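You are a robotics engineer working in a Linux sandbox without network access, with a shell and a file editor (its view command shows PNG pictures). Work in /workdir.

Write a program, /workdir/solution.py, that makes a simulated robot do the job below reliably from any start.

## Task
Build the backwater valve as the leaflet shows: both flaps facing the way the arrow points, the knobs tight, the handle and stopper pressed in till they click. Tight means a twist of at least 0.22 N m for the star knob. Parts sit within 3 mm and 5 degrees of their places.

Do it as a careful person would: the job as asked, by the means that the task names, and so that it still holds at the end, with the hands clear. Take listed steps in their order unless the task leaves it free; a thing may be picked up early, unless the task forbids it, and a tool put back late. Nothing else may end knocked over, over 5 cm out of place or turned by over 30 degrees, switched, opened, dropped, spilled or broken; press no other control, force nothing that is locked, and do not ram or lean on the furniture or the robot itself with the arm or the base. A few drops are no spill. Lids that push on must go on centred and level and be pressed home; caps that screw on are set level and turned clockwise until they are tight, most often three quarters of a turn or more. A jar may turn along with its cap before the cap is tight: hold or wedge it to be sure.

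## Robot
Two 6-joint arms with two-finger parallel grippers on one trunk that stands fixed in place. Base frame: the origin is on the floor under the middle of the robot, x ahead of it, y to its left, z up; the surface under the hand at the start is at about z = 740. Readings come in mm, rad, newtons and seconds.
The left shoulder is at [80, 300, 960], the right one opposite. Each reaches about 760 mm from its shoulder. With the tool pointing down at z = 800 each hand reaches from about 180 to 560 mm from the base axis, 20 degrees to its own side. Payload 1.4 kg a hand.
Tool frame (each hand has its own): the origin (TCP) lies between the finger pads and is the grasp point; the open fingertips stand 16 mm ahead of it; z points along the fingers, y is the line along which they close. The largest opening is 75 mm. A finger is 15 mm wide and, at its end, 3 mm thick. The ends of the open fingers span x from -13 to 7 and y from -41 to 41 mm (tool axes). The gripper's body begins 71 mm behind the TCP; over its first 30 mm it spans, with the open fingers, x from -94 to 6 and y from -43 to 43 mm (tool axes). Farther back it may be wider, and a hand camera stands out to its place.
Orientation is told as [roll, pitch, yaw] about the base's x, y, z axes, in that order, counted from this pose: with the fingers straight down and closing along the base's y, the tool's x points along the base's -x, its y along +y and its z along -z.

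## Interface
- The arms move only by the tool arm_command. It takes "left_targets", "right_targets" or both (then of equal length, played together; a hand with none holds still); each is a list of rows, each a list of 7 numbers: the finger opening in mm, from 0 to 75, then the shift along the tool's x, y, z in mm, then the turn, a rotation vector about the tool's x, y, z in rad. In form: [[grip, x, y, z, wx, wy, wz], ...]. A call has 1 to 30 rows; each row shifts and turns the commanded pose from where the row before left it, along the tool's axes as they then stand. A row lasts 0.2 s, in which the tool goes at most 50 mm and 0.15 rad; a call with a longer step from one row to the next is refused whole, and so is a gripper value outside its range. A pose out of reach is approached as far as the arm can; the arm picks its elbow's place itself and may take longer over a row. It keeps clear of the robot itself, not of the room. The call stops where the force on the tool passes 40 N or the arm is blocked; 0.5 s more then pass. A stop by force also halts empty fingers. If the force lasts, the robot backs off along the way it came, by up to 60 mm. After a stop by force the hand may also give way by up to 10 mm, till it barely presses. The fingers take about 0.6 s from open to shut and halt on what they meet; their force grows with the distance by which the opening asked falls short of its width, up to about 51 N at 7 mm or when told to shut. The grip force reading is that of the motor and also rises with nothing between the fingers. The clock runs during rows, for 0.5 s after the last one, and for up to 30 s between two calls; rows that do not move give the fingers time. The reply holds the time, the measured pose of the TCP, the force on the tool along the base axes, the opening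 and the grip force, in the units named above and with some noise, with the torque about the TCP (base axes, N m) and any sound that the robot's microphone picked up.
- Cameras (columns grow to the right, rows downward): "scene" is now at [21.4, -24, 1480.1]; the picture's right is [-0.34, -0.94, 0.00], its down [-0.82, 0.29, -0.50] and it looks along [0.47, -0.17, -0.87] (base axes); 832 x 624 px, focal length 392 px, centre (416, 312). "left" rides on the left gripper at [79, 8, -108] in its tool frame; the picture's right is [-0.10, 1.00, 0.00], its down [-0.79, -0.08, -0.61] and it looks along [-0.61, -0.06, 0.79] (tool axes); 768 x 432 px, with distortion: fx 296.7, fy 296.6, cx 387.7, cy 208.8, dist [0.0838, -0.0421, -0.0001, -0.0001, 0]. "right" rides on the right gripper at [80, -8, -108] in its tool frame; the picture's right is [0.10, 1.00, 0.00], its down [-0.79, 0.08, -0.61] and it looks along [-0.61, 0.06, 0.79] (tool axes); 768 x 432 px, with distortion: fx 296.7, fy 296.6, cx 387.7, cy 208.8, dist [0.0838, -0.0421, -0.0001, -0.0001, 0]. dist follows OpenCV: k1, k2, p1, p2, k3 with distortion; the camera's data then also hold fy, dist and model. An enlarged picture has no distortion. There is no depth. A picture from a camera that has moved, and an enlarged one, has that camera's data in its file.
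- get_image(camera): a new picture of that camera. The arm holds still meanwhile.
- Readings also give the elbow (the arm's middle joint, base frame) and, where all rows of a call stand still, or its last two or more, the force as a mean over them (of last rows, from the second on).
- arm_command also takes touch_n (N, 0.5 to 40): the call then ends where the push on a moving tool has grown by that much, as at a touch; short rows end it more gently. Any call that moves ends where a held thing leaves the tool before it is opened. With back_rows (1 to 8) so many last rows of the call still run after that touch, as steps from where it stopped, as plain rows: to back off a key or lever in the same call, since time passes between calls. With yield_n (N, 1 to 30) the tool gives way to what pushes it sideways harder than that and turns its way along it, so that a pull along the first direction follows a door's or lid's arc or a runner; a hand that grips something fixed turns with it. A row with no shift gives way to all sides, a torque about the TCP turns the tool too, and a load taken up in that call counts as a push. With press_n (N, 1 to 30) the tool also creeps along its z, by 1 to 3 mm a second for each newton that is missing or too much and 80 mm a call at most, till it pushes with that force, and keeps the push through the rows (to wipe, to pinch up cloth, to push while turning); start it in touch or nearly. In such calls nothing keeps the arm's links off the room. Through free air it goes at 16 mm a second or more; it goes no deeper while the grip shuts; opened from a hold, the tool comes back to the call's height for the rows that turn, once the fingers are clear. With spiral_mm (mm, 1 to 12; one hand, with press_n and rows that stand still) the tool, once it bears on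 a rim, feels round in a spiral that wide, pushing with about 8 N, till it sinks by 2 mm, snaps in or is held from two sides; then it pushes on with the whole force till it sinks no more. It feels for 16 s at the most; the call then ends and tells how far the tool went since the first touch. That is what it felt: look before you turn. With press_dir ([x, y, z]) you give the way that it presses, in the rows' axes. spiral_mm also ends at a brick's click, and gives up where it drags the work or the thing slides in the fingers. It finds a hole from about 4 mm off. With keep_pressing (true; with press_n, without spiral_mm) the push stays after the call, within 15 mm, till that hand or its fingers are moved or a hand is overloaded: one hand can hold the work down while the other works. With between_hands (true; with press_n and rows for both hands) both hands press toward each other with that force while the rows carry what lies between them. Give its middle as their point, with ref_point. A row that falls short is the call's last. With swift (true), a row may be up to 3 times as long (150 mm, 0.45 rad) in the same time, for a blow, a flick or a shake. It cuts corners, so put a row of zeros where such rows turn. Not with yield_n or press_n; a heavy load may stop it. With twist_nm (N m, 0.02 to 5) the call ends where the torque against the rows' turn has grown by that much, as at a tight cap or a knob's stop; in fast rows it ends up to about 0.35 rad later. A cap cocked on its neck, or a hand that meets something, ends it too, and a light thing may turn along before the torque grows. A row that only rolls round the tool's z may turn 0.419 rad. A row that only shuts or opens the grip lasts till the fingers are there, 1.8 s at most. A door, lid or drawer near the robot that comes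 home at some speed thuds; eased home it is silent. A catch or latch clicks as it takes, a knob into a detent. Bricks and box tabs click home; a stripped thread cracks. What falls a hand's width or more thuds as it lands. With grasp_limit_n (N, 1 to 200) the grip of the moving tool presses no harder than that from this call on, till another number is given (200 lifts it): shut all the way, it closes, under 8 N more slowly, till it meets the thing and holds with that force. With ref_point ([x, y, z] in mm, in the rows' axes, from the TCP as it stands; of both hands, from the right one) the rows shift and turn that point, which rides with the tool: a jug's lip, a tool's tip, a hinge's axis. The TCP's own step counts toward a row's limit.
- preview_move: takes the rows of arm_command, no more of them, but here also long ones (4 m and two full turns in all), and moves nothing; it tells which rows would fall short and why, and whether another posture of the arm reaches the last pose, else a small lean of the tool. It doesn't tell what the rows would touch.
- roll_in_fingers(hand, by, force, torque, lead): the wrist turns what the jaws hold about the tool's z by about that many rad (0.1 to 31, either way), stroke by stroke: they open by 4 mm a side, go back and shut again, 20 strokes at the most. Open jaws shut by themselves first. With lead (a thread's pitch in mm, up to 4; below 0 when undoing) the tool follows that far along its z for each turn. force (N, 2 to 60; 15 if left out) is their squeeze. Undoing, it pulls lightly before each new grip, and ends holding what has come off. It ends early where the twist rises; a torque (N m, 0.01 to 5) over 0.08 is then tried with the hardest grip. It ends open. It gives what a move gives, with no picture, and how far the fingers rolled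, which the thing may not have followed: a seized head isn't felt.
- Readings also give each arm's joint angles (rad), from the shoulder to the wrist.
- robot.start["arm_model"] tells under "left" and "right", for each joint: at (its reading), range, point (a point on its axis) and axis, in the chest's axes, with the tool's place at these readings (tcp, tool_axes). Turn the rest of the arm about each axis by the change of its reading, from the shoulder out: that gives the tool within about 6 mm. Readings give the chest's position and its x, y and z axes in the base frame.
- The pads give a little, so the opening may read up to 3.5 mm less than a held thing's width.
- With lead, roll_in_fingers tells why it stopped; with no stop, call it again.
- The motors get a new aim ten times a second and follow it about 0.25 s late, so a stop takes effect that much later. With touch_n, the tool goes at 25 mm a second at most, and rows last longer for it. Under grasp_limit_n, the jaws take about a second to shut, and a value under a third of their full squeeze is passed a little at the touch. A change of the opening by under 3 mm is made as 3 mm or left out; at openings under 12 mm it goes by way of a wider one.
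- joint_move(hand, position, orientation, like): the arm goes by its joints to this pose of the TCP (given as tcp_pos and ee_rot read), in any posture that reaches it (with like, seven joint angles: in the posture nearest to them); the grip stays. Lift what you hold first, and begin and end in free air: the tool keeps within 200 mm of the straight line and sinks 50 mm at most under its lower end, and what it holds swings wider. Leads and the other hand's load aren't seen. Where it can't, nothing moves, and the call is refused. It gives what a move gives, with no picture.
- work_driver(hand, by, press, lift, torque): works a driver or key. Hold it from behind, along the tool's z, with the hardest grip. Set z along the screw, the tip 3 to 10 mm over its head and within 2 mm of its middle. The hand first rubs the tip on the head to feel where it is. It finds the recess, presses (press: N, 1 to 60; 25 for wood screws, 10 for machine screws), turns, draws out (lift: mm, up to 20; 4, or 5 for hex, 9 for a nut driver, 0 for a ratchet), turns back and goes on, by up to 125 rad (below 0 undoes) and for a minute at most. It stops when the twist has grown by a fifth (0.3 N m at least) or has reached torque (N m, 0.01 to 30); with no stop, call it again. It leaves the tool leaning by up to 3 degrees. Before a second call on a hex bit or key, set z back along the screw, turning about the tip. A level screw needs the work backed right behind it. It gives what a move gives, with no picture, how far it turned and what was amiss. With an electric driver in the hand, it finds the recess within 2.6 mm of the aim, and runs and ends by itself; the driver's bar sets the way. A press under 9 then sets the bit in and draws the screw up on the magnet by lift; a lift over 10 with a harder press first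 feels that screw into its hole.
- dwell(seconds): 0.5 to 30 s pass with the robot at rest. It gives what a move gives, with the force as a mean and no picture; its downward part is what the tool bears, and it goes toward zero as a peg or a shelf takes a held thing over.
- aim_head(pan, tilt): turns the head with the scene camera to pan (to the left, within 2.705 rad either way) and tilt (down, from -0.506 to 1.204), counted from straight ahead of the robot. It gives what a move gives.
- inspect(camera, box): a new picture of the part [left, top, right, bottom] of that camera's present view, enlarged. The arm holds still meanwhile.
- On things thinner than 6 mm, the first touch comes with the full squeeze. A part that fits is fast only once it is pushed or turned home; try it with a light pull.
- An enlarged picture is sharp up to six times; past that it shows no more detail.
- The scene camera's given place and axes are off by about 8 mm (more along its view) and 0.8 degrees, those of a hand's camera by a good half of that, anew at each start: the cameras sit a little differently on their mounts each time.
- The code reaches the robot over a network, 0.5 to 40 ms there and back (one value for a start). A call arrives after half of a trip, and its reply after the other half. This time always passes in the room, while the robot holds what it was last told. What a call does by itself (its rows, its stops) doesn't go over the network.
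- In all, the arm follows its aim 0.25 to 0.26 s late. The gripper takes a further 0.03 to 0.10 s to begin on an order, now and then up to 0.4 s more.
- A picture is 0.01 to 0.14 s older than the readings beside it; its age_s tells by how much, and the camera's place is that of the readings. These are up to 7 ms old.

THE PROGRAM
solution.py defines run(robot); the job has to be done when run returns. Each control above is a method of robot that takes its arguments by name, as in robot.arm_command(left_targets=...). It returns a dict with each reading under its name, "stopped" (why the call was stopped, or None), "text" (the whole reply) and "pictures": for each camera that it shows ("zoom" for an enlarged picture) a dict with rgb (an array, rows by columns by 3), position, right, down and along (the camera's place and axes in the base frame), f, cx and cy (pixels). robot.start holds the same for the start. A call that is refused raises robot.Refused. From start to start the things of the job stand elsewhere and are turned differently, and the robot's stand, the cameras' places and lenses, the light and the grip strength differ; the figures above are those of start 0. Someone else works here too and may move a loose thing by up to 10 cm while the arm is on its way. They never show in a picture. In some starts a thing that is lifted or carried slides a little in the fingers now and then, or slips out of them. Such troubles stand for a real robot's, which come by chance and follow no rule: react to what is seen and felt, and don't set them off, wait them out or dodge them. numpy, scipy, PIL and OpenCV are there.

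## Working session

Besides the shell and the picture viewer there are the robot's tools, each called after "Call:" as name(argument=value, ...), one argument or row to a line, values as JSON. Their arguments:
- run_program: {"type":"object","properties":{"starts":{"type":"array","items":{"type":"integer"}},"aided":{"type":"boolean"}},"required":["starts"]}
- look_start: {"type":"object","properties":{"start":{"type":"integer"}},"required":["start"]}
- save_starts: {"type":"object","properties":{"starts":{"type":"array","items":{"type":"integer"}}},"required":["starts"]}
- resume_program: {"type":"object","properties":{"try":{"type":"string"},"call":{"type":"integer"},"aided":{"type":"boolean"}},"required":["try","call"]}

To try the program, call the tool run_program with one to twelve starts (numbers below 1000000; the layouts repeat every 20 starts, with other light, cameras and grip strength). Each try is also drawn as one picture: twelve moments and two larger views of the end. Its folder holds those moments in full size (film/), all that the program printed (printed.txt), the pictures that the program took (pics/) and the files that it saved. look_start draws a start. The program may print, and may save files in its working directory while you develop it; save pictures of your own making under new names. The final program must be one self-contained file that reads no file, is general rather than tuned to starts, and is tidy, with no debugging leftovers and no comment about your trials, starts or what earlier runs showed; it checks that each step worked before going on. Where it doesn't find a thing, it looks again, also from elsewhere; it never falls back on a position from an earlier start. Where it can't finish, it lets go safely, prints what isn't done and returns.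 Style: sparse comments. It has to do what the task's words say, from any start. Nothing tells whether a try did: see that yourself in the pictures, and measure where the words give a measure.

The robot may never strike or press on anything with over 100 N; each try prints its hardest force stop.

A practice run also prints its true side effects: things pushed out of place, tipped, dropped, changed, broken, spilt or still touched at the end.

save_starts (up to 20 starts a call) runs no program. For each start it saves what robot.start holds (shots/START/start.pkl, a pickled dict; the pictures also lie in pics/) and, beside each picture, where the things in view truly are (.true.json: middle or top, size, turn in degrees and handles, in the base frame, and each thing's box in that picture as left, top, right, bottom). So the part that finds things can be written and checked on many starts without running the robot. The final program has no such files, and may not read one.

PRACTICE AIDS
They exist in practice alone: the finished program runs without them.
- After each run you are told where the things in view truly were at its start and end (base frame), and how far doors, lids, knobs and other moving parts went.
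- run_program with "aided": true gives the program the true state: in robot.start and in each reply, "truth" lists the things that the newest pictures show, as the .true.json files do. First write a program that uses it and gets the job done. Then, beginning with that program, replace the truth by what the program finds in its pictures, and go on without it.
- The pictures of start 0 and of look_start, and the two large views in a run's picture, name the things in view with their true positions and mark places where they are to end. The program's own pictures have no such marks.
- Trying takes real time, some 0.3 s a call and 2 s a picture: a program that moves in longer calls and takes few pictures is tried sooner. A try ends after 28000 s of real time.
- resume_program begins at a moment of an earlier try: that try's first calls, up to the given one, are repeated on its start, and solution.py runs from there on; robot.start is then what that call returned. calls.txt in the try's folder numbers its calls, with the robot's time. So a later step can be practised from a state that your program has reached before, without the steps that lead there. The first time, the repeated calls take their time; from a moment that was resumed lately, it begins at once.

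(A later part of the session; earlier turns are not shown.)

```bash
cd /workdir; ls; wc -l src/*.py
```

```text
__pycache__
b.sh
build.sh
dv.py
mont.py
pics
runs
shots
solution.py
src
src_ctx3
start0
tmp
   253 src/act.py
   355 src/arm.py
   166 src/dev.py
    53 src/dev0.py
   177 src/geo.py
    55 src/hand.py
   235 src/job.py
   148 src/parts.py
   249 src/plan.py
   297 src/sur.py
   417 src/vis.py
  2405 total
```

```bash
cd /workdir; cat src/job.py
```

```text
# ---------------------------------------------------------------- the job

HOLES = np.array([(x, y, 0) for x, y in STUDS])
SHAFT, GATE_FOOT = np.array([(0, 0, 0), (0, 0, 12.0)]), np.array([(0, -62, 0), (0, 62, 0), (0, 0, 40.0)])
LID_LEVEL, KNOB_LEVEL, THREAD_START, PITCH = 3.0, 11.0, 18.0, 1.25
SNUG, TIGHT = 0.25, 0.36
PUSHES = (12, 20, 29)


class Job(Hands):
    def __init__(self, robot):
        super().__init__(robot)
        self.done, self.clicked = [], []

    def at(self, x, y, z, turn=0.0):
        return self.body.T @ pose((x, y, z), rz(turn))

    def loose(self):
        return [name for name in SORTS if name in self.things and name not in self.done and not self.holder(self.things[name])]

    def near(self, thing, seat, high):
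        """Whether a thing that no hand holds is at its seat, or up to so far over it."""
        off = thing.T[:3, 3] - seat[:3, 3]
        return not self.holder(thing) and math.hypot(*off[:2]) < 3.5 and -4 < off[2] < high and tilt_of(thing.T) < 0.15

    def valve_views(self, points):
        """Close views of these points on the valve: from the head, then from the hands."""
        yield self.head.look(points, 25)
        for arm in sorted(self.arms, key=lambda arm: math.dist(arm.kin.base, points[0])):
            for q in [] if arm.held else self.near_views(arm, points.mean(0), 200, 0.6, self.obstacles(arm), 60, 2)[:1]:
                arm.travel(q, 50)
                view = arm.look(np.r_[points, self.at(0, 0, 0)[None, :3, 3]], 70)
                self.set_by_valve(arm, view, points.mean(0))
                arm.retire()
                yield view

    def examine(self, name, seat, play):
        """Looks for a part on or near its seat, and tells whether it sits right; play is how it may shift and turn there."""
        sort, (shift, turn) = SORTS[name], play
        corners, thing = np.concatenate(sort.shape.corners), self.things.pop(name, None) or Thing(name, sort.shape, seat)
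        for view in self.valve_views(apply(seat, corners)):
            fit = find_edges(sort.shape, seat, [view], (shift, shift, 6, 0.02, 0.02, turn), keep=5, spacing=3)
            if fit.support > 0.42 and coloured(sort, fit.T, view, 0.4):
                thing.T, self.things[name] = fit.T, thing
                right = pose(seat[:3, 3], rz(yaw_of(fit.T if turn > 0.1 else seat)))
                if np.linalg.norm(thing.corners() - apply(right, corners), axis=1).max() < 2.8:
                    thing.T = fit_edges(sort.shape, fit.T, [view], (shift, shift, 0.1, 0.001, 0.001, turn), 3, prior=right, spacing=3).T
                    return True
        return False

    def locate(self, name, seat, play):
        """Brings what is known of the bench up to date, and returns the part."""
        self.park()
        self.forget_views()
        self.scan(self.head, [other for other in self.loose() if self.things[other].T[2, 3] < TABLE + 80])
        self.search(NEEDED)
        if name not in self.things:
            self.examine(name, seat, play)
        if name not in self.things:
            raise Trouble(f"the {name} was not found")
        return self.things[name]

    def check(self, name, seat, play):
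        if not self.examine(name, seat, play):
            raise Trouble(f"the {name} does not sit in its place")

    def model_valve(self):
        self.valve = Shape()
        for thing in map(self.things.get, self.built):
            self.valve.add(thing.shape, inv(self.body.T) @ thing.T)

    # ---- parts that are set in

    def set_in(self, name, seat, goals, lead, touch, short, play):
        thing = self.locate(name, seat, play)
        if not self.near(thing, seat, 2.5):
            arm, poses = self.put(thing, goals, lead, touch, short)
            seat = shifted(poses[-1], (seat[2, 3] - poses[-1][2, 3]) * UP)
            self.unhand(arm)
            self.leave(arm)
        self.check(name, seat, play)

    def fit_gate(self, name, x):
        goals = [((end - FLOOR) / 40, [self.at(x, 0, z) for z in (22, 8, end)]) for end in np.arange(FLOOR, -85, 10)]
        self.set_in(name, self.at(x, 0, FLOOR), goals, GATE_FOOT, 12, 35, (0.7, 0.01))

    def fit_cover(self, name, level, release, turns):
        goals = [(0, [self.at(0, 0, z, a) for z in (42, STUD_TOP + 5, release)]) for a in turns]
        self.set_in(name, self.at(0, 0, level), goals, HOLES, 10, 5, (1.5, 0.01))
        self.built.append(name)
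        self.model_valve()

    # ---- knobs

    def hold_in_place(self, thing, poses):
        """Grips a part on the valve so that the hand can take it through these poses; returns the arm."""
        for _ in range(3):
            (_, arm, grip), *more = Planner(self, thing, [(0, poses)]).solve(direct=True)
            if self.grab(thing, arm, grip):
                return arm
        raise Trouble(f"no hold on the {thing.name}")

    def screw(self, arm, stud):
        """Turns the held knob down stroke by stroke until it is tight, and opens the hand."""
        knob, width, across = arm.held, arm.hold.width, inv(arm.grasp)[:3, 1]
        height = knob.T[2, 3] - FLANGE
        first = self.at(*stud, height - 1.5, yaw_of(inv(self.body.T) @ knob.T)) @ inv(arm.grasp)
        askew = (math.atan2(across[1], across[0]) + 0.1) % (FIFTH / 2) - 0.1
        arm.held, axis, done, sunk, firm = None, apply(self.body.T, (*stud, 0)), 0.0, 0.0, 0

        def arc(start, end, step):
            T = shifted(first, -min(sunk, height - KNOB_LEVEL) * UP)
            return [arm.aim_for(turned(T, rz(-a), axis)) for a in np.linspace(start, end, int(abs(end - start) / step) + 2)[1:]]

        for _ in range(60):
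            aims = arc(done, FIFTH, 0.05 if firm else 0.14)
            stop = arm.send(aims + aims[-1:], twist_nm=TIGHT if firm else SNUG)
            reached = -rotvec(arm.place() @ inv(first))[2]
            sunk += PITCH * (reached - done) / (2 * math.pi)
            knob.T = self.at(*stud, max(height - sunk, KNOB_LEVEL), yaw_of(inv(self.body.T) @ arm.place() @ arm.grasp))
            if stop and "torque" not in stop:
                raise Trouble(f"the {arm.name} arm was stopped at the {knob.name}: {stop}")
            if stop and firm:
                return arm.fingers(width + kind_of(KNOB).spare)
            done, firm = (reached, 2) if stop else (askew, max(firm - 1, 0))
            back = [] if stop else arc(FIFTH, done, 0.14)
            aims = [arm.aim] * 2 + back + (back[-1:] or [arm.aim]) * 3
            arm.send(aims, [width + kind_of(KNOB).spare] * (len(aims) - 2) + [0, 0])
            if not stop:
                arm.grasp, askew = inv(arm.place()) @ knob.T, 0.0
            if abs(arm.opening - width) > 4:
                del self.things[knob.name]
                raise Trouble(f"the {knob.name} is no longer on its stud")
        raise Trouble(f"the {knob.name} does not get tight")

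    def fit_knob(self, name, stud):
        seat, play = self.at(*stud, KNOB_LEVEL), (1.5, 0.3)
        knob = self.locate(name, shifted(seat, 4 * UP), play)
        if self.near(knob, seat, 9):
            arm = self.hold_in_place(knob, [knob.T @ pose(R=rz(-a)) for a in (0, FIFTH / 2, FIFTH)])
        else:
            steps = ((40, 0), (STUD_TOP + 4, 0), (KNOB_LEVEL + 1, 0), (KNOB_LEVEL, FIFTH / 2), (KNOB_LEVEL, FIFTH))
            goals = [(0, [self.at(*stud, z, a - turn) for z, turn in steps]) for a in angles(0, 348, 12)]
            arm, _ = self.put(knob, goals, SHAFT, 5, THREAD_START + 1.5 - (KNOB_LEVEL + 1))
        self.screw(arm, stud)
        self.leave(arm)
        self.check(name, pose(seat[:3, 3], knob.T[:3, :3]), play)

    # ---- parts that click in

    def press(self, arm):
        """Pushes the held part down, harder each time, until it clicks; then takes the push off."""
        for force in PUSHES:
            if not any(sound in self.heard for sound in ("click", "snap")):
                arm.send([arm.aim] * 12, press_n=force, press_dir=[float(v) for v in -arm.read[2, :3]])
        if any(sound in self.heard for sound in ("click", "snap")):
            self.clicked.append(arm.held.name)
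        for _ in range(5):
            arm.aim = arm.read
            if np.linalg.norm(arm.force) > 3:
                arm.glide(shifted(arm.place(), 0.6 * arm.force), 30)

    def fit_plug(self, name, x, depth, turns, play):
        boss = self.things["lid"].T @ pose((x, 0, BOSS_TOP))
        seat = shifted(boss, -depth * UP)
        thing, self.heard = self.locate(name, seat, play), ""
        if name not in self.clicked or not self.near(thing, seat, 3):
            if self.near(thing, seat, depth - 3):
                arm = self.hold_in_place(thing, [thing.T, shifted(thing.T, (seat[2, 3] - thing.T[2, 3]) * UP)])
            else:
                goals = [(0, [boss @ pose((0, 0, z), rz(a)) for z in (20, 4, -depth - 1)]) for a in turns]
                arm, _ = self.put(thing, goals, SHAFT, 6, depth - 3)
            self.press(arm)
            self.unhand(arm)
            self.leave(arm)
        self.check(name, seat, play)
        if name not in self.clicked:
            raise Trouble(f"the {name} did not click")

    # ---- the whole

    def steps(self):
        yield from ((name, self.fit_gate, x) for name, x in zip(GATES, SLOTS))
        yield "gasket", self.fit_cover, 0.0, 8.5, (0, math.pi)
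        yield "lid", self.fit_cover, LID_LEVEL, LID_LEVEL, (0,)
        yield from ((name, self.fit_knob, stud) for name, stud in zip(KNOBS, STUDS))
        yield "handle", self.fit_plug, LOCK, 31.0, (0, math.pi), (1.5, 0.05)
        yield "stopper", self.fit_plug, TEST, 11.5, angles(0, 345, 15), (1.5, 0.3)

    def recover(self):
        for arm in sorted(self.arms, key=lambda arm: bool(arm.held)) * 2:
            with contextlib.suppress(Trouble):
                self.clear_off(arm)

    def persist(self, step, *arguments, tries=6):
        for left in reversed(range(tries)):
            try:
                return step(*arguments)
            except Trouble as why:
                if not left:
                    raise
                print(f"{why}; trying again")
                self.recover()

    def build(self):
        self.persist(self.survey, tries=2)
        for name, step, *arguments in self.steps():
            if name not in self.done:
                self.persist(step, name, *arguments)
                self.done.append(name)

    def give_up(self):
        """Puts back what a hand holds, or failing that sets it down, and parks the arms."""
        self.recover()
        for thing in [arm.held for arm in self.arms if arm.held]:
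            with contextlib.suppress(Trouble):
                self.lay(self.bring(thing, [(0, [shifted(thing.home, kind_of(thing.shape).lift * UP), thing.home])])[0], thing.home)
        for arm in self.arms:
            if arm.held:
                with contextlib.suppress(Trouble):
                    arm.glide(shifted(arm.place(), (TABLE - arm.held.corners()[:, 2].min()) * UP), touch_n=8)
                    self.unhand(arm)
        self.recover()


def run(robot):
    job = Job(robot)
    try:
        job.build()
        print("The valve is built.")
    except Trouble as why:
        print(f"Stopped: {why}. Not done: {', '.join(name for name, *_ in job.steps() if name not in job.done)}.")
        job.give_up()
```

```bash
cd /workdir; cat src/act.py
```

```text
# ---------------------------------------------------------------- handling things

ARM_SLOP, GRASP_SLOP = stiffness((2, 2, 2, 0.006, 0.006, 0.006)), vec(2.5, 0.7, 2.5, 0.02, 0.06, 0.02)
HEAD_SURE = stiffness((0.3, 0.3, 0.3, 0.001, 0.001, 0.001))
ON_BENCH, IN_HAND = (8, 8, 2.5, 0.01, 0.01, 0.1), (5, 5, 5, 0.02, 0.02, 0.02)


def in_series(*infos):
    """The information that is left when the errors of several measurements add up."""
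    return np.linalg.inv(sum(np.linalg.inv(info + stiffness((100, 100, 100, 1, 1, 1))) for info in infos))


def sideways_doubt(info, points, centre):
    """How far (mm, one sigma) these points may be off sideways."""
    J = np.array([np.r_[axis, np.cross(p - centre, axis)] for p in points for axis in np.eye(3)[:2]])
    return math.sqrt(((J @ np.linalg.inv(info)) * J).sum(1).max())


def grasp_slop(arm, scale=1.0):
    spread, axis = np.linalg.inv(stiffness(scale * GRASP_SLOP, arm.place()[:3, :3])), arm.held.T[:3, 2]
    spread[3:, 3:] += kind_of(arm.held.shape).spin ** 2 * np.outer(axis, axis)
    return np.linalg.inv(spread)


class Hands(Bench):
    def __init__(self, robot):
        super().__init__(robot)
        self.valve, self.built = BODY, ["body"]

    def holder(self, thing):
        return next((arm for arm in self.arms if arm.held is thing), None)

    # ---- measuring

    def spot(self, arm, thing, loose):
        """Fits a thing that this hand does not hold in its view; returns its pose if it is there."""
        view = arm.look(thing.corners(), 14).without(thing.name)
        fit = find_edges(thing.shape, thing.T, [view], loose)
        if fit.support > 0.4 and coloured(SORTS[thing.name], fit.T, view, 0.3):
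            return fit.T

    def regard(self, arm, view=None):
        """Finds how the held thing sits in the fingers; returns how sure that is."""
        thing, tool = arm.held, arm.place()
        view = (view or arm.look(thing.corners(), 15)).without(thing.name)
        fits = [find_edges(thing.shape, tool @ arm.taken, [view], grasp_slop(arm, scale), apply(tool, TIPS)) for scale in (1, 3)]
        slid = fits[1].support > fits[0].support + 0.08
        fit = fits[slid]
        if fit.support > 0.3:
            thing.T, arm.grasp = fit.T, inv(tool) @ fit.T
            arm.taken = arm.grasp if slid else arm.taken
        return fit.info * (fit.support > 0.3) + grasp_slop(arm)

    def set_by_valve(self, arm, view, centre):
        """Corrects an arm, and its view, by how the valve shows; returns how sure that is."""
        prior = ARM_SLOP if arm.sure is None else arm.sure
        fit = find_edges(self.valve, self.body.T, [view.without(*self.built)], prior, centre)
        if fit.support < 0.45:
            return prior
        change = self.body.T @ inv(fit.T)
        view.T, arm.local = change @ view.T, change @ arm.local
        return fit.info + ARM_SLOP

    def gauge(self, arm, lead, watcher):
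        """Finds where the held thing truly is against the valve; lead is its points that matter."""
        thing, centre = arm.held, apply(arm.place(), TIPS)
        points = apply(thing.T, lead)
        focus = np.r_[thing.corners(), points - 20 * UP]
        view = arm.look(focus, 45)
        in_hand, at_valve = self.regard(arm, view), self.set_by_valve(arm, view, centre)
        thing.T = T = arm.place() @ arm.grasp
        info = in_series(in_hand, at_valve)
        for camera in filter(None, (watcher, self.head)):
            gain = in_series(camera.sight().without(thing.name).information(thing.shape, T, centre), HEAD_SURE)
            if camera is watcher or sideways_doubt(info + gain, points, centre) < sideways_doubt(info, points, centre) - 0.06:
                view, sure = camera.look(focus, 50), HEAD_SURE
                if camera is watcher:
                    sure = watcher.sure = self.set_by_valve(watcher, view, centre)
                fit = find_edges(thing.shape, thing.T, [view.without(thing.name)], in_series(info, sure) / 2, centre, spacing=4)
                if fit.support > 0.4:
                    thing.T, info = fit.T, info + in_series(fit.info, sure)
        slid_by = np.linalg.solve(in_hand, in_series(in_hand, at_valve) @ twist_between(T, thing.T, centre))
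        arm.grasp = arm.taken = inv(arm.place()) @ twisted(T, slid_by, centre)
        arm.local = thing.T @ inv(arm.place() @ arm.grasp) @ arm.local

    def post_watcher(self, arm, poses, lead):
        """Sends the free hand to where its camera best adds to this one's view of the held thing."""
        watcher, thing, centre = self.other(arm), arm.held, apply(arm.place(), TIPS)

        def information(view, known=0):
            return in_series(view.without(thing.name).information(thing.shape, thing.T, centre) + known,
                             view.without(*self.built).information(self.valve, self.body.T, centre) + ARM_SLOP)

        def doubt(q):
            return sideways_doubt(known + information(watcher.sight(watcher.place(q) @ watcher.mount)), thing.corners(), centre)

        known = information(arm.sight(), grasp_slop(arm))
        obstacles = self.obstacles(watcher) + [b for P in poses for b in arm.bodies(arm.joints_for(P @ inv(arm.grasp))[0], OPEN)]
        for q in sorted(self.near_views(watcher, apply(poses[1], lead).mean(0), 180, 0.1, obstacles, 45, 40), key=doubt)[:3]:
            with contextlib.suppress(Trouble):
                watcher.travel(q, 40)
                return watcher

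    # ---- taking and laying

    def reach_to(self, arm, T, speed):
        start = arm.place()
        if arm.glide(T, speed, touch_n=14) or arm.settle(T, 1.2) > 6:
            arm.aim = arm.read
            arm.glide(start)
            raise Trouble(f"the {arm.name} hand met something")

    def clasp(self, arm, thing, grip):
        arm.fingers(0)
        if not -4.5 < arm.opening - grip.width < 3:
            arm.fingers(grip.opening)
            raise Trouble(f"the {thing.name} was not gripped")
        arm.held, arm.hold, thing.view = thing, grip._replace(width=arm.opening + 0.5), None
        ideal = inv(grip.T)
        off = twist_between(ideal, inv(arm.place()) @ thing.T, TIPS)
        arm.grasp = arm.taken = twisted(ideal, off * vec(1, 0, 1, 0, 1, 0), TIPS)

    def unhand(self, arm, spare=None):
        thing, arm.held = arm.held, None
        arm.fingers(arm.hold.width + (spare or kind_of(thing.shape).spare))

    def grab(self, thing, arm, grip):
        """Closes the hand on a thing where it is; tells whether it was still near enough to the plan for that."""
        planned = thing.T
        self.other(arm).retire()
        arm.fingers(grip.opening)
        arm.travel(backed(planned @ grip.T))
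        for by in (25, 0):
            T = self.spot(arm, thing, ON_BENCH)
            if T is None:
                del self.things[thing.name]
                raise Trouble(f"the {thing.name} is not where it was")
            thing.T = T
            if gap(planned @ grip.T, T @ grip.T)[0] > 12 or arm.joints_for(T @ grip.T)[1] < 0:
                return False
            self.reach_to(arm, backed(T @ grip.T, by), 60 if by else 25)
        self.clasp(arm, thing, grip)
        return True

    def take(self, thing, arm, grip):
        if self.grab(thing, arm, grip):
            thing.home = thing.T if thing.home is None else thing.home
            T = shifted(arm.place(), kind_of(thing.shape).lift * UP)
            if arm.glide(T, 50):
                raise Trouble(f"the {thing.name} does not come free")
            arm.settle(T, 4, tries=2)
            self.regard(arm)

    def lay(self, arm, P):
        thing = arm.held
        arm.travel(shifted(P, kind_of(thing.shape).lift * UP) @ inv(arm.grasp))
        self.regard(arm)
        arm.glide(shifted(P, 8 * UP) @ inv(arm.grasp), 40, touch_n=14)
        arm.glide(shifted(P, -3 * UP) @ inv(arm.grasp), 12, touch_n=6)
        self.unhand(arm)
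        thing.T = P
        arm.glide(backed(arm.place(), 50))
        T = self.spot(arm, thing, ON_BENCH)
        if T is None:
            del self.things[thing.name]
            raise Trouble(f"the {thing.name} did not stay where it was laid")
        thing.T = T

    def hand_over(self, giver, P, taker, grip):
        thing = giver.held
        taker.retire()
        giver.travel(P @ inv(giver.grasp))
        self.regard(giver)
        taker.fingers(grip.opening)
        taker.travel(backed(thing.T @ grip.T, 60, 0))
        for by in (25, 0):
            T = self.spot(taker, thing, IN_HAND)
            if T is None:
                raise Trouble(f"the {taker.name} hand's camera does not make out the {thing.name}")
            taker.local = thing.T @ inv(T) @ taker.local
            self.reach_to(taker, backed(thing.T @ grip.T, by, 0), 60 if by else 25)
        self.clasp(taker, thing, grip)
        self.unhand(giver, 20)
        giver.glide(backed(giver.place(), 60, 0))
        giver.retire()
        self.regard(taker)

    def bring(self, thing, goals):
        """Gets the thing into a hold from which it can reach a goal; returns the arm and that goal's poses."""
        for _ in range(10):
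            (what, *step), arm = Planner(self, thing, goals).solve()[0], self.holder(thing)
            if what == "put":
                return arm, step[0]
            if what == "take":
                self.take(thing, *step)
            elif what == "lay":
                self.lay(arm, *step)
            else:
                self.hand_over(arm, *step)
        raise Trouble(f"no good hold on the {thing.name}")

    # ---- putting in

    def line_up(self, arm, P, lead, watcher):
        for _ in range(3):
            arm.glide(P @ inv(arm.grasp), 40)
            arm.settle(P @ inv(arm.grasp), 1.0, apply(arm.grasp, lead), 3)
            before = apply(arm.held.T, lead)
            self.gauge(arm, lead, watcher)
            if np.abs(apply(arm.held.T, lead) - before)[:, :2].max() < 0.7:
                break
        arm.settle(P @ inv(arm.grasp), 0.6, apply(arm.grasp, lead), 8)

    def put(self, thing, goals, lead, touch, short):
        """Lowers the thing from a goal's first pose by way of the second to within short of the third, and holds on."""
        arm, poses = self.bring(thing, goals)
        above, entry, end = poses[:3]
        self.other(arm).retire()
        arm.travel(above @ inv(arm.grasp))
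        watcher = self.post_watcher(arm, poses, lead)
        self.gauge(arm, lead, watcher)
        for _ in range(4):
            self.line_up(arm, entry, lead, watcher)
            self.heard = ""
            arm.glide(end @ inv(arm.grasp), 15, touch_n=touch)
            self.gauge(arm, lead, watcher)
            off = apply(thing.T, lead) - apply(end, lead)
            if off[:, 2].max() < short and np.linalg.norm(off[:, :2].mean(0)) < 3:
                return arm, poses
            arm.aim = arm.read
            arm.glide(shifted(arm.place(), (entry[2, 3] - thing.T[2, 3]) * UP), 40)
        raise Trouble(f"the {thing.name} does not go in")

    def leave(self, arm):
        """Takes an open hand off the work, and both arms out of the way."""
        arm.aim = arm.read
        arm.glide(backed(arm.place(), 50))
        self.other(arm).retire()
        arm.retire()

    def clear_off(self, arm):
        """After a mishap: frees the hand from whatever it is close to, and parks the arm."""
        arm.aim = arm.read
        if not arm.held and arm.grip == 0:
            arm.fingers(arm.opening + 14)
        for _ in range(5):
            load = apply(arm.grasp, arm.held.shape.cloud) if arm.held else None
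            if arm.room(arm.q, self.obstacles(arm), None, load) > 20:
                break
            arm.glide(shifted(arm.place(), 30 * UP) if arm.held else backed(arm.place(), 25, 0.5), 40)
        arm.retire()
```

```bash
cd /workdir; cat src/plan.py src/parts.py
```

```text
# ---------------------------------------------------------------- grips and how to chain them

Grip = collections.namedtuple("Grip", "T width opening cost")
Kind = collections.namedtuple("Kind", "grips lift middle spare spin", defaults=(10, 0))
BACK_OFF, EXTRA_LEG = 70.0, 2.0
MEETING_ROOM = ((300, -200, 980), (520, 200, 1150))


def pinch(tip, R, width, cost=0.0, spare=14.0):
    """The grip that has the fingertips at this point of a thing."""
    return Grip(pose(vec(*tip) - 14 * R[:, 2], R), width, min(OPEN, width + spare), cost)


def tip_drop(lean):
    return 2 * math.cos(lean) + 6.5 * abs(math.sin(lean))


def angles(first, last, step):
    return np.radians(np.arange(first, last + 0.1, step))


def gate_grips():
    for yaw, lean in itertools.product((0, math.pi), angles(-90, 90, 7.5)):
        for depth, cost in ((7, 0.0), (1, 0.5))[:1 + (abs(lean) > 1)]:
            tip = rz(yaw) @ vec(depth * math.sin(lean), 0, 118.5 + tip_drop(lean))
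            yield pinch(tip, tool_axes(yaw, lean), 44, cost)
    for yaw, lean in itertools.product((-math.pi / 2, math.pi / 2), angles(-60, 75, 15)):
        yield pinch(rz(yaw) @ vec(10 * math.sin(lean), 0, 111.5 + tip_drop(lean)), tool_axes(yaw, lean), 14)
    for y, z, off, flip in itertools.product((-41, 41), (22, 97), angles(-45, 45, 7.5), (0, math.pi)):
        inward = math.atan2(-math.copysign(1, y), math.copysign(1, z - 60))
        yield pinch((0, y, z), tool_axes(math.pi / 2, inward + off) @ rz(flip), 6, 0.4, 20)


def gasket_grips():
    for lean, flip, side in itertools.product(angles(0, 45, 7.5), (0, math.pi), (-1, 1)):
        z = tip_drop(lean) - 5.5
        for y in (-40, -20, 0, 20, 40):
            yield pinch((96 * side, y, z), tool_axes(math.pi / 2 + flip, lean), 28, (y / 50) ** 2, 12)
        for x in (-30, 0, 30):
            yield pinch((x, 77 * side, z), tool_axes(flip, lean), 26, (x / 50) ** 2, 12)


def lid_grips():
    for lean, flip, y in itertools.product(angles(-15, 52.5, 7.5), (0, math.pi), (-20, 0)):
        tip = vec(BAR, 0, 12 + tip_drop(lean)) + rz(flip) @ vec(0, y + 14 * math.sin(lean), 0)
        yield pinch(tip, tool_axes(math.pi / 2 + flip, lean), 14, abs(y) / 30, 20)
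    for lean, yaw in itertools.product(angles(0, 45, 15), angles(0, 345, 15)):
        yield pinch((TEST, 0, 10.5 + tip_drop(lean)), tool_axes(yaw, lean), 36, 3.0)
        yield pinch((LOCK, 0, 10.5 + tip_drop(lean)), tool_axes(yaw, lean), 23, 3.5)


def knob_grips():
    for lean, yaw in itertools.product(angles(-15, 52.5, 7.5), angles(6, 354, 12)):
        across = LOBE_AT * np.sin(np.arange(5) * FIFTH - yaw)
        tip = rz(yaw) @ vec(4 * math.sin(lean) - 4 * math.cos(lean), (across.max() + across.min()) / 2, 6 + tip_drop(lean))
        askew = abs(wrap(yaw - math.pi / 2, FIFTH / 2)) > 0.1
        yield pinch(tip, tool_axes(yaw, lean), np.ptp(across) + 2 * LOBE, 0.3 * askew + 0.2 * abs(lean))


def handle_grips():
    for lean, flip in itertools.product(angles(-180, 172.5, 7.5), (0, math.pi)):
        R = tool_axes(math.pi / 2 + flip, lean)
        for depth in (7, 3, 0):
            yield pinch(vec(0, 0, 48.5) + R @ vec(1, 0, depth), R, 56, (7 - depth) / 8, 12)
        yield pinch(vec(0, 0, 20) + R @ vec(1, 0, 5), R, 11, 1.0)


def stopper_grips():
    for lean, yaw in itertools.product(angles(-15, 52.5, 7.5), angles(0, 345, 15)):
        yield pinch((0, 0, 16.5 + tip_drop(lean)), tool_axes(yaw, lean), 26, spare=18)


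@functools.lru_cache(None)
def kind_of(shape):
    """How a shape is handled: its grips, the lift that frees it, its middle, the spare opening, and how it may spin in a grip."""
    kind = {GATE: Kind(gate_grips, 50, 62 * UP), GASKET: Kind(gasket_grips, 25, 0 * UP), LID: Kind(lid_grips, 25, 5 * UP),
            KNOB: Kind(knob_grips, 30, 15 * UP, 17, 0.12), HANDLE: Kind(handle_grips, 35, 40 * UP), STOPPER: Kind(stopper_grips, 35, 16 * UP)}[shape]
    return kind._replace(grips=[g for g in kind.grips() if shape.clearance(apply(g.T, hand_shape("left", round(g.opening)).cloud)) > 1.2])


def backed(T, by=BACK_OFF, up=1.0):
    """Tool poses drawn back along the fingers, and up."""
    way = up * UP - T[..., :3, 2]
    return shifted(T, way * by / np.linalg.norm(way, axis=-1, keepdims=True))


def strain(margin):
    return np.where(margin > 0.035, 1.5 * np.clip(1 - margin / 0.35, 0, 1) ** 3, np.inf)


class Planner:
    """Finds the holds that take a thing to a goal: one, or more by way of the bench or from hand to hand.

    A hold is a number that stands for an arm and a grip. A goal is a cost and the poses that the thing passes through."""

    def __init__(self, cell, thing, goals):
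        self.cell, self.thing, self.goals, self.kind = cell, thing, goals, kind_of(thing.shape)
        self.holder = next((arm for arm in cell.arms if arm.held is thing), None)
        self.grips = list(self.kind.grips)
        if self.holder:
            self.grips.append(self.holder.hold._replace(T=inv(self.holder.grasp)))
        self.G = np.array([g.T for g in self.grips])
        self.obstacles = cell.obstacles(without=[thing])
        self.cost = np.tile([g.cost for g in self.grips], 2)
        self.put = np.array([cost + self.strains(np.array(poses)).max(0) for cost, poses in goals])
        self.places = [thing.T]
        self.rest = self.resting(self.places)
        self.swap, self.checked = None, {}

    def hold(self, h):
        return self.cell.arms[h // len(self.grips)], self.grips[h % len(self.grips)]

    def strains(self, poses, change=lambda T: T, slack=0.0):
        parts = [change(poses[k:k + 200, None] @ self.G) for k in range(0, len(poses), 200)]
        return np.hstack([np.concatenate([strain(arm.margins(T) + slack) for T in parts]) for arm in self.cell.arms])

    def resting(self, places):
        poses = np.array(places)
        corners = np.concatenate(hand_shape("left", OPEN).corners)
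        lowest = np.array([(poses[:, 2] @ G @ np.c_[corners, np.ones(len(corners))].T).min(1) for G in self.G]).T
        cost = np.maximum.reduce([self.strains(poses), self.strains(poses, backed, 0.02) / 2,
                                  self.strains(poses, lambda T: shifted(T, self.kind.lift * UP), 0.03) / 2])
        return np.where(np.tile(lowest, 2) > TABLE + 2, cost, np.inf)

    def add_bench(self):
        self.places += self.cell.free_places(self.thing)
        self.rest = np.r_[self.rest[:1], self.resting(self.places)[1:]]

    def add_air(self):
        rng, n = np.random.default_rng(1), len(self.grips)
        self.air = np.array([pose(p - R @ self.kind.middle, R) for p, R in
                             zip(rng.uniform(*MEETING_ROOM, (5000, 3)), Rotation.random(5000, rng).as_matrix())])
        pull = np.cross(self.kind.middle - self.G[:, :3, 3], self.air[:, None, 2, :3])
        twist = np.abs((pull * self.G[:, :3, 1]).sum(2)) / 60
        self.aloft = np.maximum(self.strains(self.air), self.strains(self.air, lambda T: backed(T, 60, 0))) + np.tile(twist ** 2, 2)
        like = np.exp(-8 * self.aloft)
        pairs = -np.log(like[:, :n].T @ like[:, n:] + 1e-300) / 8
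        self.swap = np.full((2 * n, 2 * n), np.inf)
        self.swap[:n, n:] = np.where(pairs < 20, np.maximum(pairs, 0), np.inf)
        self.swap[n:, :n] = self.swap[:n, n:].T

    # ---- checks, made only for the steps that a chain would use

    def room_to_take(self, h, P):
        arm, grip = self.hold(h)
        T, obstacles = P @ grip.T, self.obstacles + [(self.thing.shape, P)]
        return min(arm.room_at(T, self.obstacles, grip.opening), arm.room_at(backed(T, 12), obstacles, grip.opening) + 1,
                   arm.room_at(backed(T, 35), obstacles, grip.opening), arm.room_at(backed(T), obstacles, grip.opening) - 4,
                   arm.room_at(shifted(T, self.kind.lift * UP), self.obstacles, grip.width))

    def room_to_put(self, h, k):
        arm, grip = self.hold(h)
        tools = [P @ grip.T for P in self.goals[k][1]]
        return min(arm.room_at(T, self.obstacles, grip.width + self.kind.spare - 2) for T in tools + [backed(tools[-1], 40)])

    def room_between(self, a, b):
        (giver, g), (taker, t) = self.hold(a), self.hold(b)
        pairs = [(g.T, g.width, backed(t.T, d, 0), t.opening) for d in (0, 30)]
        pairs += [(backed(g.T, d, 0), g.width + 8, t.T, t.width) for d in (0, 30)]
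        room = 60.0
        for A, wide_a, B, wide_b in pairs:
            if room > 4:
                room = min(room, giver.shape(wide_a).clearance(apply(inv(A) @ B, taker.shape(wide_b).cloud), within=15))
        return min(room, *(self.thing.shape.clearance(apply(backed(x.T, d, 0), taker.shape(x.opening).cloud)) + 3
                           for x in (g, t) for d in (15, 35))) if room > 4 else room

    def meeting(self, a, b):
        (giver, g), (taker, t) = self.hold(a), self.hold(b)
        cost = self.aloft[:, a] + self.aloft[:, b]
        for k in np.argsort(cost)[:12]:
            P = self.air[k]
            load = apply(inv(g.T), self.thing.shape.cloud)
            if np.isfinite(cost[k]) and giver.room_at(P @ g.T, self.obstacles, g.opening, load) > 30:
                links = giver.bodies(giver.joints_for(P @ g.T)[0])[1:]
                if min(taker.room_at(backed(P @ t.T, d, 0), self.obstacles + links, t.opening) for d in (0, 60)) > 20:
                    return P

    def passes(self, step):
        """Checks a step; one that fails is struck out, and one with little room costs more."""
        if step not in self.checked:
            what, h, k = step
            table, at = {"place": (self.rest, (k, h)), "put": (self.put, (k, h)), "pass": (self.swap, (h, k))}[what]
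            room = (self.room_to_take(h, self.places[k]) if what == "place" else
                    self.room_to_put(h, k) if what == "put" else self.room_between(h, k) - 2)
            self.checked[step] = self.meeting(h, k) if what == "pass" and room > 2 else room
            extra = np.inf if room <= 2 or self.checked[step] is None else max(0.0, 0.1 * (5 - room))
            table[at] += extra
            return extra == 0
        return True

    # ---- search

    def chain(self):
        direct = self.put.min(0)
        value, by_bench, by_air = self.cost + direct, np.full(len(direct), np.inf), np.full(len(direct), np.inf)
        for _ in range(3 if len(self.places) > 1 or self.swap is not None else 0):
            if len(self.places) > 1:
                onward = (self.rest[1:] + value).min(1)
                by_bench = (self.rest[1:] + onward[:, None]).min(0) + EXTRA_LEG
            if self.swap is not None:
                by_air = (self.swap + value).min(1) + 1.5 * EXTRA_LEG
            value = self.cost + np.minimum.reduce([direct, by_bench, by_air])
        if self.holder:
            h = (self.cell.arms.index(self.holder) + 1) * len(self.grips) - 1
            total, steps = value[h], []
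        else:
            h = int(np.argmin(self.rest[0] + value))
            total, steps = self.rest[0, h] + value[h], [("place", h, 0)]
        while np.isfinite(total) and len(steps) < 12:
            way = np.argmin([direct[h], by_bench[h], by_air[h]])
            if way == 0:
                return total, steps + [("put", h, int(np.argmin(self.put[:, h])))]
            if way == 1:
                k = 1 + int(np.argmin(self.rest[1:, h] + onward))
                after = int(np.argmin(self.rest[k] + value))
                steps += [("place", h, k), ("place", after, k)]
            else:
                after = int(np.argmin(self.swap[h] + value))
                steps.append(("pass", h, after))
            h = after
        return np.inf, None

    def best(self):
        for _ in range(2500):
            total, steps = self.chain()
            if steps is None or all([self.passes(step) for step in steps]):
                return total, steps
        return np.inf, None

    def solve(self, direct=False):
        """Steps: ("take", arm, grip), ("lay", pose), ("pass", pose, arm, grip) and at last ("put", goal's poses)."""
        total, steps = self.best()
        for widen, bound in ((self.add_bench, 1.5 * EXTRA_LEG), (self.add_air, 4 * EXTRA_LEG)):
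            if total > bound and not direct:
                widen()
                total, steps = self.best()
        if steps is None:
            raise Trouble(f"no way found to bring the {self.thing.name} to its place")
        self.total, holding, plan = total, bool(self.holder), []
        for step in steps:
            what, h, k = step
            if what == "place":
                plan.append(("lay", self.places[k]) if holding else ("take", *self.hold(h)))
                holding = not holding
            else:
                plan.append(("put", self.goals[k][1]) if what == "put" else ("pass", self.checked[step], *self.hold(k)))
        return plan


# ---------------------------------------------------------------- the parts

TABLE, FLANGE = 740.0, 890.0
STUDS = [(-97.0, 77.0), (97.0, 77.0), (-97.0, -77.0), (97.0, -77.0)]
STUD_TOP, FLOOR, SLOTS = 20.0, -130.0, (-45.0, 25.0)
TEST, LOCK, BOSS_TOP, BAR = -64.0, 58.0, 20.0, -3.0
FIFTH, LOBE_AT, LOBE = 2 * math.pi / 5, 14.15, 5.5
ALONG_X = pose(R=ry(math.pi / 2))


def frame_boxes(shape, inner, outer, z0, z1):
    (a, b), (c, d) = inner, outer
    for box in ((-c, c, b, d), (-c, c, -d, -b), (-c, -a, -d, d), (a, c, -d, d)):
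        shape.box(*box, z0, z1, False)
    return shape


def flow_marks():
    """What tells the body's ends apart: the arrow on each side and the slots."""
    s = Shape()
    arrow = ((-40, -92), (-40, -105), (12, -105), (12, -115), (43, -98.5), (12, -82), (12, -92))
    for side in (-1, 1):
        s.path([(x, side * 68.2, z) for x, z in arrow], closed=True)
        for slot, x in itertools.product(SLOTS, (-8.2, -3.3, 3.3, 8.2)):
            s.path([(slot + x, side * 55, FLOOR), (slot + x, side * 55, -20)])
    return frame_boxes(frame_boxes(s, (80, 63), (112, 92), -7.5, 0), (80, 63), (85, 68), -140, -1)


def body_shape():
    """Origin in the middle of the flange's top, x along the flow."""
    s = frame_boxes(frame_boxes(Shape(), (80, 63), (112, 92), -7.5, 0), (80, 63), (85, 68), -140, -1)
    rim = rectangle(-111.85, 111.85, -91.85, 91.85)
    s.loop(rim, 0).loop(rim, -7.4).loop(rectangle(-80, 80, -63, 63), 0)
    s.box(-149, 149, -79, 79, -150, -140, False).loop(rectangle(-149, 149, -79, 79), -149.5)
    for x, y in STUDS:
        s.drum(x, y, 3.9, 0, 18.5, rings=()).ring(x, y, 3, 19.6)
    for x, y in rectangle(-85.2, 85.2, -68, 68):
        s.path([(x, y, -140), (x, y, -8)])
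    return s.drum(76, 0, 55, 85, 165, ALONG_X, (1,)).drum(76, 0, 64, -165, -85, ALONG_X, (), False)


def lid_shape():
    s = Shape().box(-111.8, 111.8, -91.8, 91.8, 0.3, 8).box(BAR - 6.6, BAR + 6.6, -43.8, 43.8, 8, 35)
    for x, y in STUDS:
        s.ring(x, y, 4.75, 8)
    s.drum(TEST, 0, 17.7, 8, BOSS_TOP - 0.4).ring(TEST, 0, 12.1, BOSS_TOP - 0.4)
    return s.drum(LOCK, 0, 11.6, 8, BOSS_TOP - 0.4).ring(LOCK, 0, 5.7, BOSS_TOP - 0.4)


def lid_marks():
    """What tells the lid's ends apart."""
    s = lid_shape()
    s.lines = [(a, b) for a, b in s.lines if a[2] > 19 and b[2] > 19 and a[2] < 21]
    return s


def gasket_shape():
    s = frame_boxes(Shape(), (82, 64), (110, 90), 0, 3)
    for z in (0, 3):
        s.loop(rectangle(-110, 110, -90, 90), z).loop(rectangle(-82, 82, -64, 64), z)
    for x, y in STUDS:
        s.ring(x, y, 4.55, 3)
    return s


def gate_shape():
    """Origin in the middle of the lower edge, x to the flap's side."""
    plate = [(0, -59.2), (0, 59.2), (-3, 62.2), (-116.7, 62.2), (-116.7, -62.2), (-3, -62.2)]
    s = Shape().loop(plate, -3, ALONG_X).loop(plate, 3, ALONG_X).solid(plate, -3, 3, ALONG_X).ring(-56, 0, 44, -3, ALONG_X)
    s.box(-6.3, 6.3, -21.7, 21.7, 111.4, 130.3).box(3, 11.5, -15.8, 15.8, 99.6, 108.9, False)
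    s.loop(rectangle(-108.9, -99.6, -15.8, 15.8), 11.5, ALONG_X)
    return s.drum(-58, 0, 48.5, 3, 6.6, ALONG_X, (1,), False).drum(-58, 0, 19.8, 6.6, 9.6, ALONG_X, (1,), False)


def gate_marks():
    """What tells a gate's faces apart."""
    s = gate_shape()
    s.lines = [(a, b) for a, b in s.lines if max(abs(a[1]), abs(b[1])) < 55 and max(a[2], b[2]) < 110]
    return s


def knob_shape():
    """A lobe lies along x."""
    a = np.arange(60) * math.pi / 30
    star = (16.8 + 2.45 * np.cos(5 * a))[:, None] * np.c_[np.cos(a), np.sin(a)]
    s = Shape().loop(star * 1.005, 25.1).loop(star * 0.99, 12.35).drum(0, 0, 8.85, 0, 12.35, rings=(0,))
    for k in range(5):
        s.solid(np.r_[[(0, 0)], star[np.arange(-6, 7, 2) + 12 * k] * 0.98], 12.5, 24.9)
        s.drum(LOBE_AT, 0, LOBE, 13.4, 24.1, pose(R=rz(k * FIFTH)), ())
    return s


def handle_shape():
    """Origin at the end of the shaft, the bar along x."""
    return Shape().drum(0, 0, 5.4, 0, 31, rings=(0,)).drum(0, 0, 11, 31, 39).box(-26.7, 26.7, -7.4, 7.4, 40.2, 56.7)


def stopper_shape():
    s = Shape().drum(0, 0, 11.9, 0, 11.5, rings=(0,)).drum(0, 0, 17.5, 11.5, 14.1)
    return s.drum(0, 0, 12.9, 14.1, 30.5, rings=(1,)).ring(0, 0, 11.4, 32)


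def rack_shape():
    s = Shape().box(-60, 60, -70, 70, 0, 10)
    for x, dx, y in itertools.product((-35, 35), (-9, 9), (-61.5, 61.5)):
        s.box(x + dx - 5, x + dx + 5, y - 8.5, y + 8.5, 10, 45, False)
    return s


def leaflet_shape():
    board = [(-210, -96, 0), (210, -96, 0), (210, 38, 265), (-210, 38, 265)]
    return Shape().path(board, closed=True).hull(board + [(-210, 97, 0), (210, 97, 0)])


BODY, LID, GASKET, GATE, KNOB = body_shape(), lid_shape(), gasket_shape(), gate_shape(), knob_shape()
HANDLE, STOPPER, RACK, LEAFLET = handle_shape(), stopper_shape(), rack_shape(), leaflet_shape()
BLOCK = Shape().box(-35, 35, -35, 35, 0, 34).ring(0, 0, 7, 34)
REST = Shape().box(-65, -55, -88, 88, 0, 16, False).box(55, 65, -88, 88, 0, 16, False).box(-55, 55, -10, 10, 0, 16, False)

# A rest is a way of lying on the bench, with the turn after which it looks the same; marks tell like ends apart.
Sort = collections.namedtuple("Sort", "shape colour area support rests marks", defaults=[None])


def rest(shape, period, R=np.eye(3), level=TABLE):
    middle, lowest = R @ sum(shape.bounds) / 2, (np.concatenate(shape.corners) @ R[2]).min()
    return pose((-middle[0], -middle[1], level - lowest), R), rad(period)


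def tipped(shape, *tilts):
    return [rest(shape, 360, ry(-rad(tilt))) for tilt in tilts]


GATE_SORT = Sort(GATE, "other", 14000, 0.5, [rest(GATE, 360, level=TABLE + 10)] + tipped(GATE, 88, -93), gate_marks())
KNOB_SORT = Sort(KNOB, "dark", 1100, 0.58, [rest(KNOB, 72), rest(KNOB, 72, rx(math.pi))] + tipped(KNOB, 59, 90))
BODY_SORT = Sort(BODY, "orange", 60000, 0.55, [(pose((0, 0, FLANGE)), 2 * math.pi)], flow_marks())
GATES, KNOBS = ["steel gate", "black gate"], [f"knob {k + 1}" for k in range(4)]
SORTS = {
    "leaflet": Sort(LEAFLET, "white", 90000, 0.45, [rest(LEAFLET, 140)]),
    "lid": Sort(LID, "orange", 36000, 0.55, [rest(LID, 360)], lid_marks()),
    "gasket": Sort(GASKET, "dark", 17000, 0.55, [rest(GASKET, 180, level=TABLE + 16), rest(GASKET, 180)]),
    **dict.fromkeys(GATES, GATE_SORT),
    **dict.fromkeys(KNOBS, KNOB_SORT),
    "handle": Sort(HANDLE, "red", 1200, 0.52, [rest(HANDLE, 360, rx(rad(98))), rest(HANDLE, 180), rest(HANDLE, 180, rx(math.pi))]),
    "stopper": Sort(STOPPER, "yellow", 1000, 0.55, [rest(STOPPER, 0), rest(STOPPER, 0, rx(math.pi))] + tipped(STOPPER, 64, 106)),
    "block": Sort(BLOCK, "other", 500, 0.62, [rest(BLOCK, 90)]),
}
```

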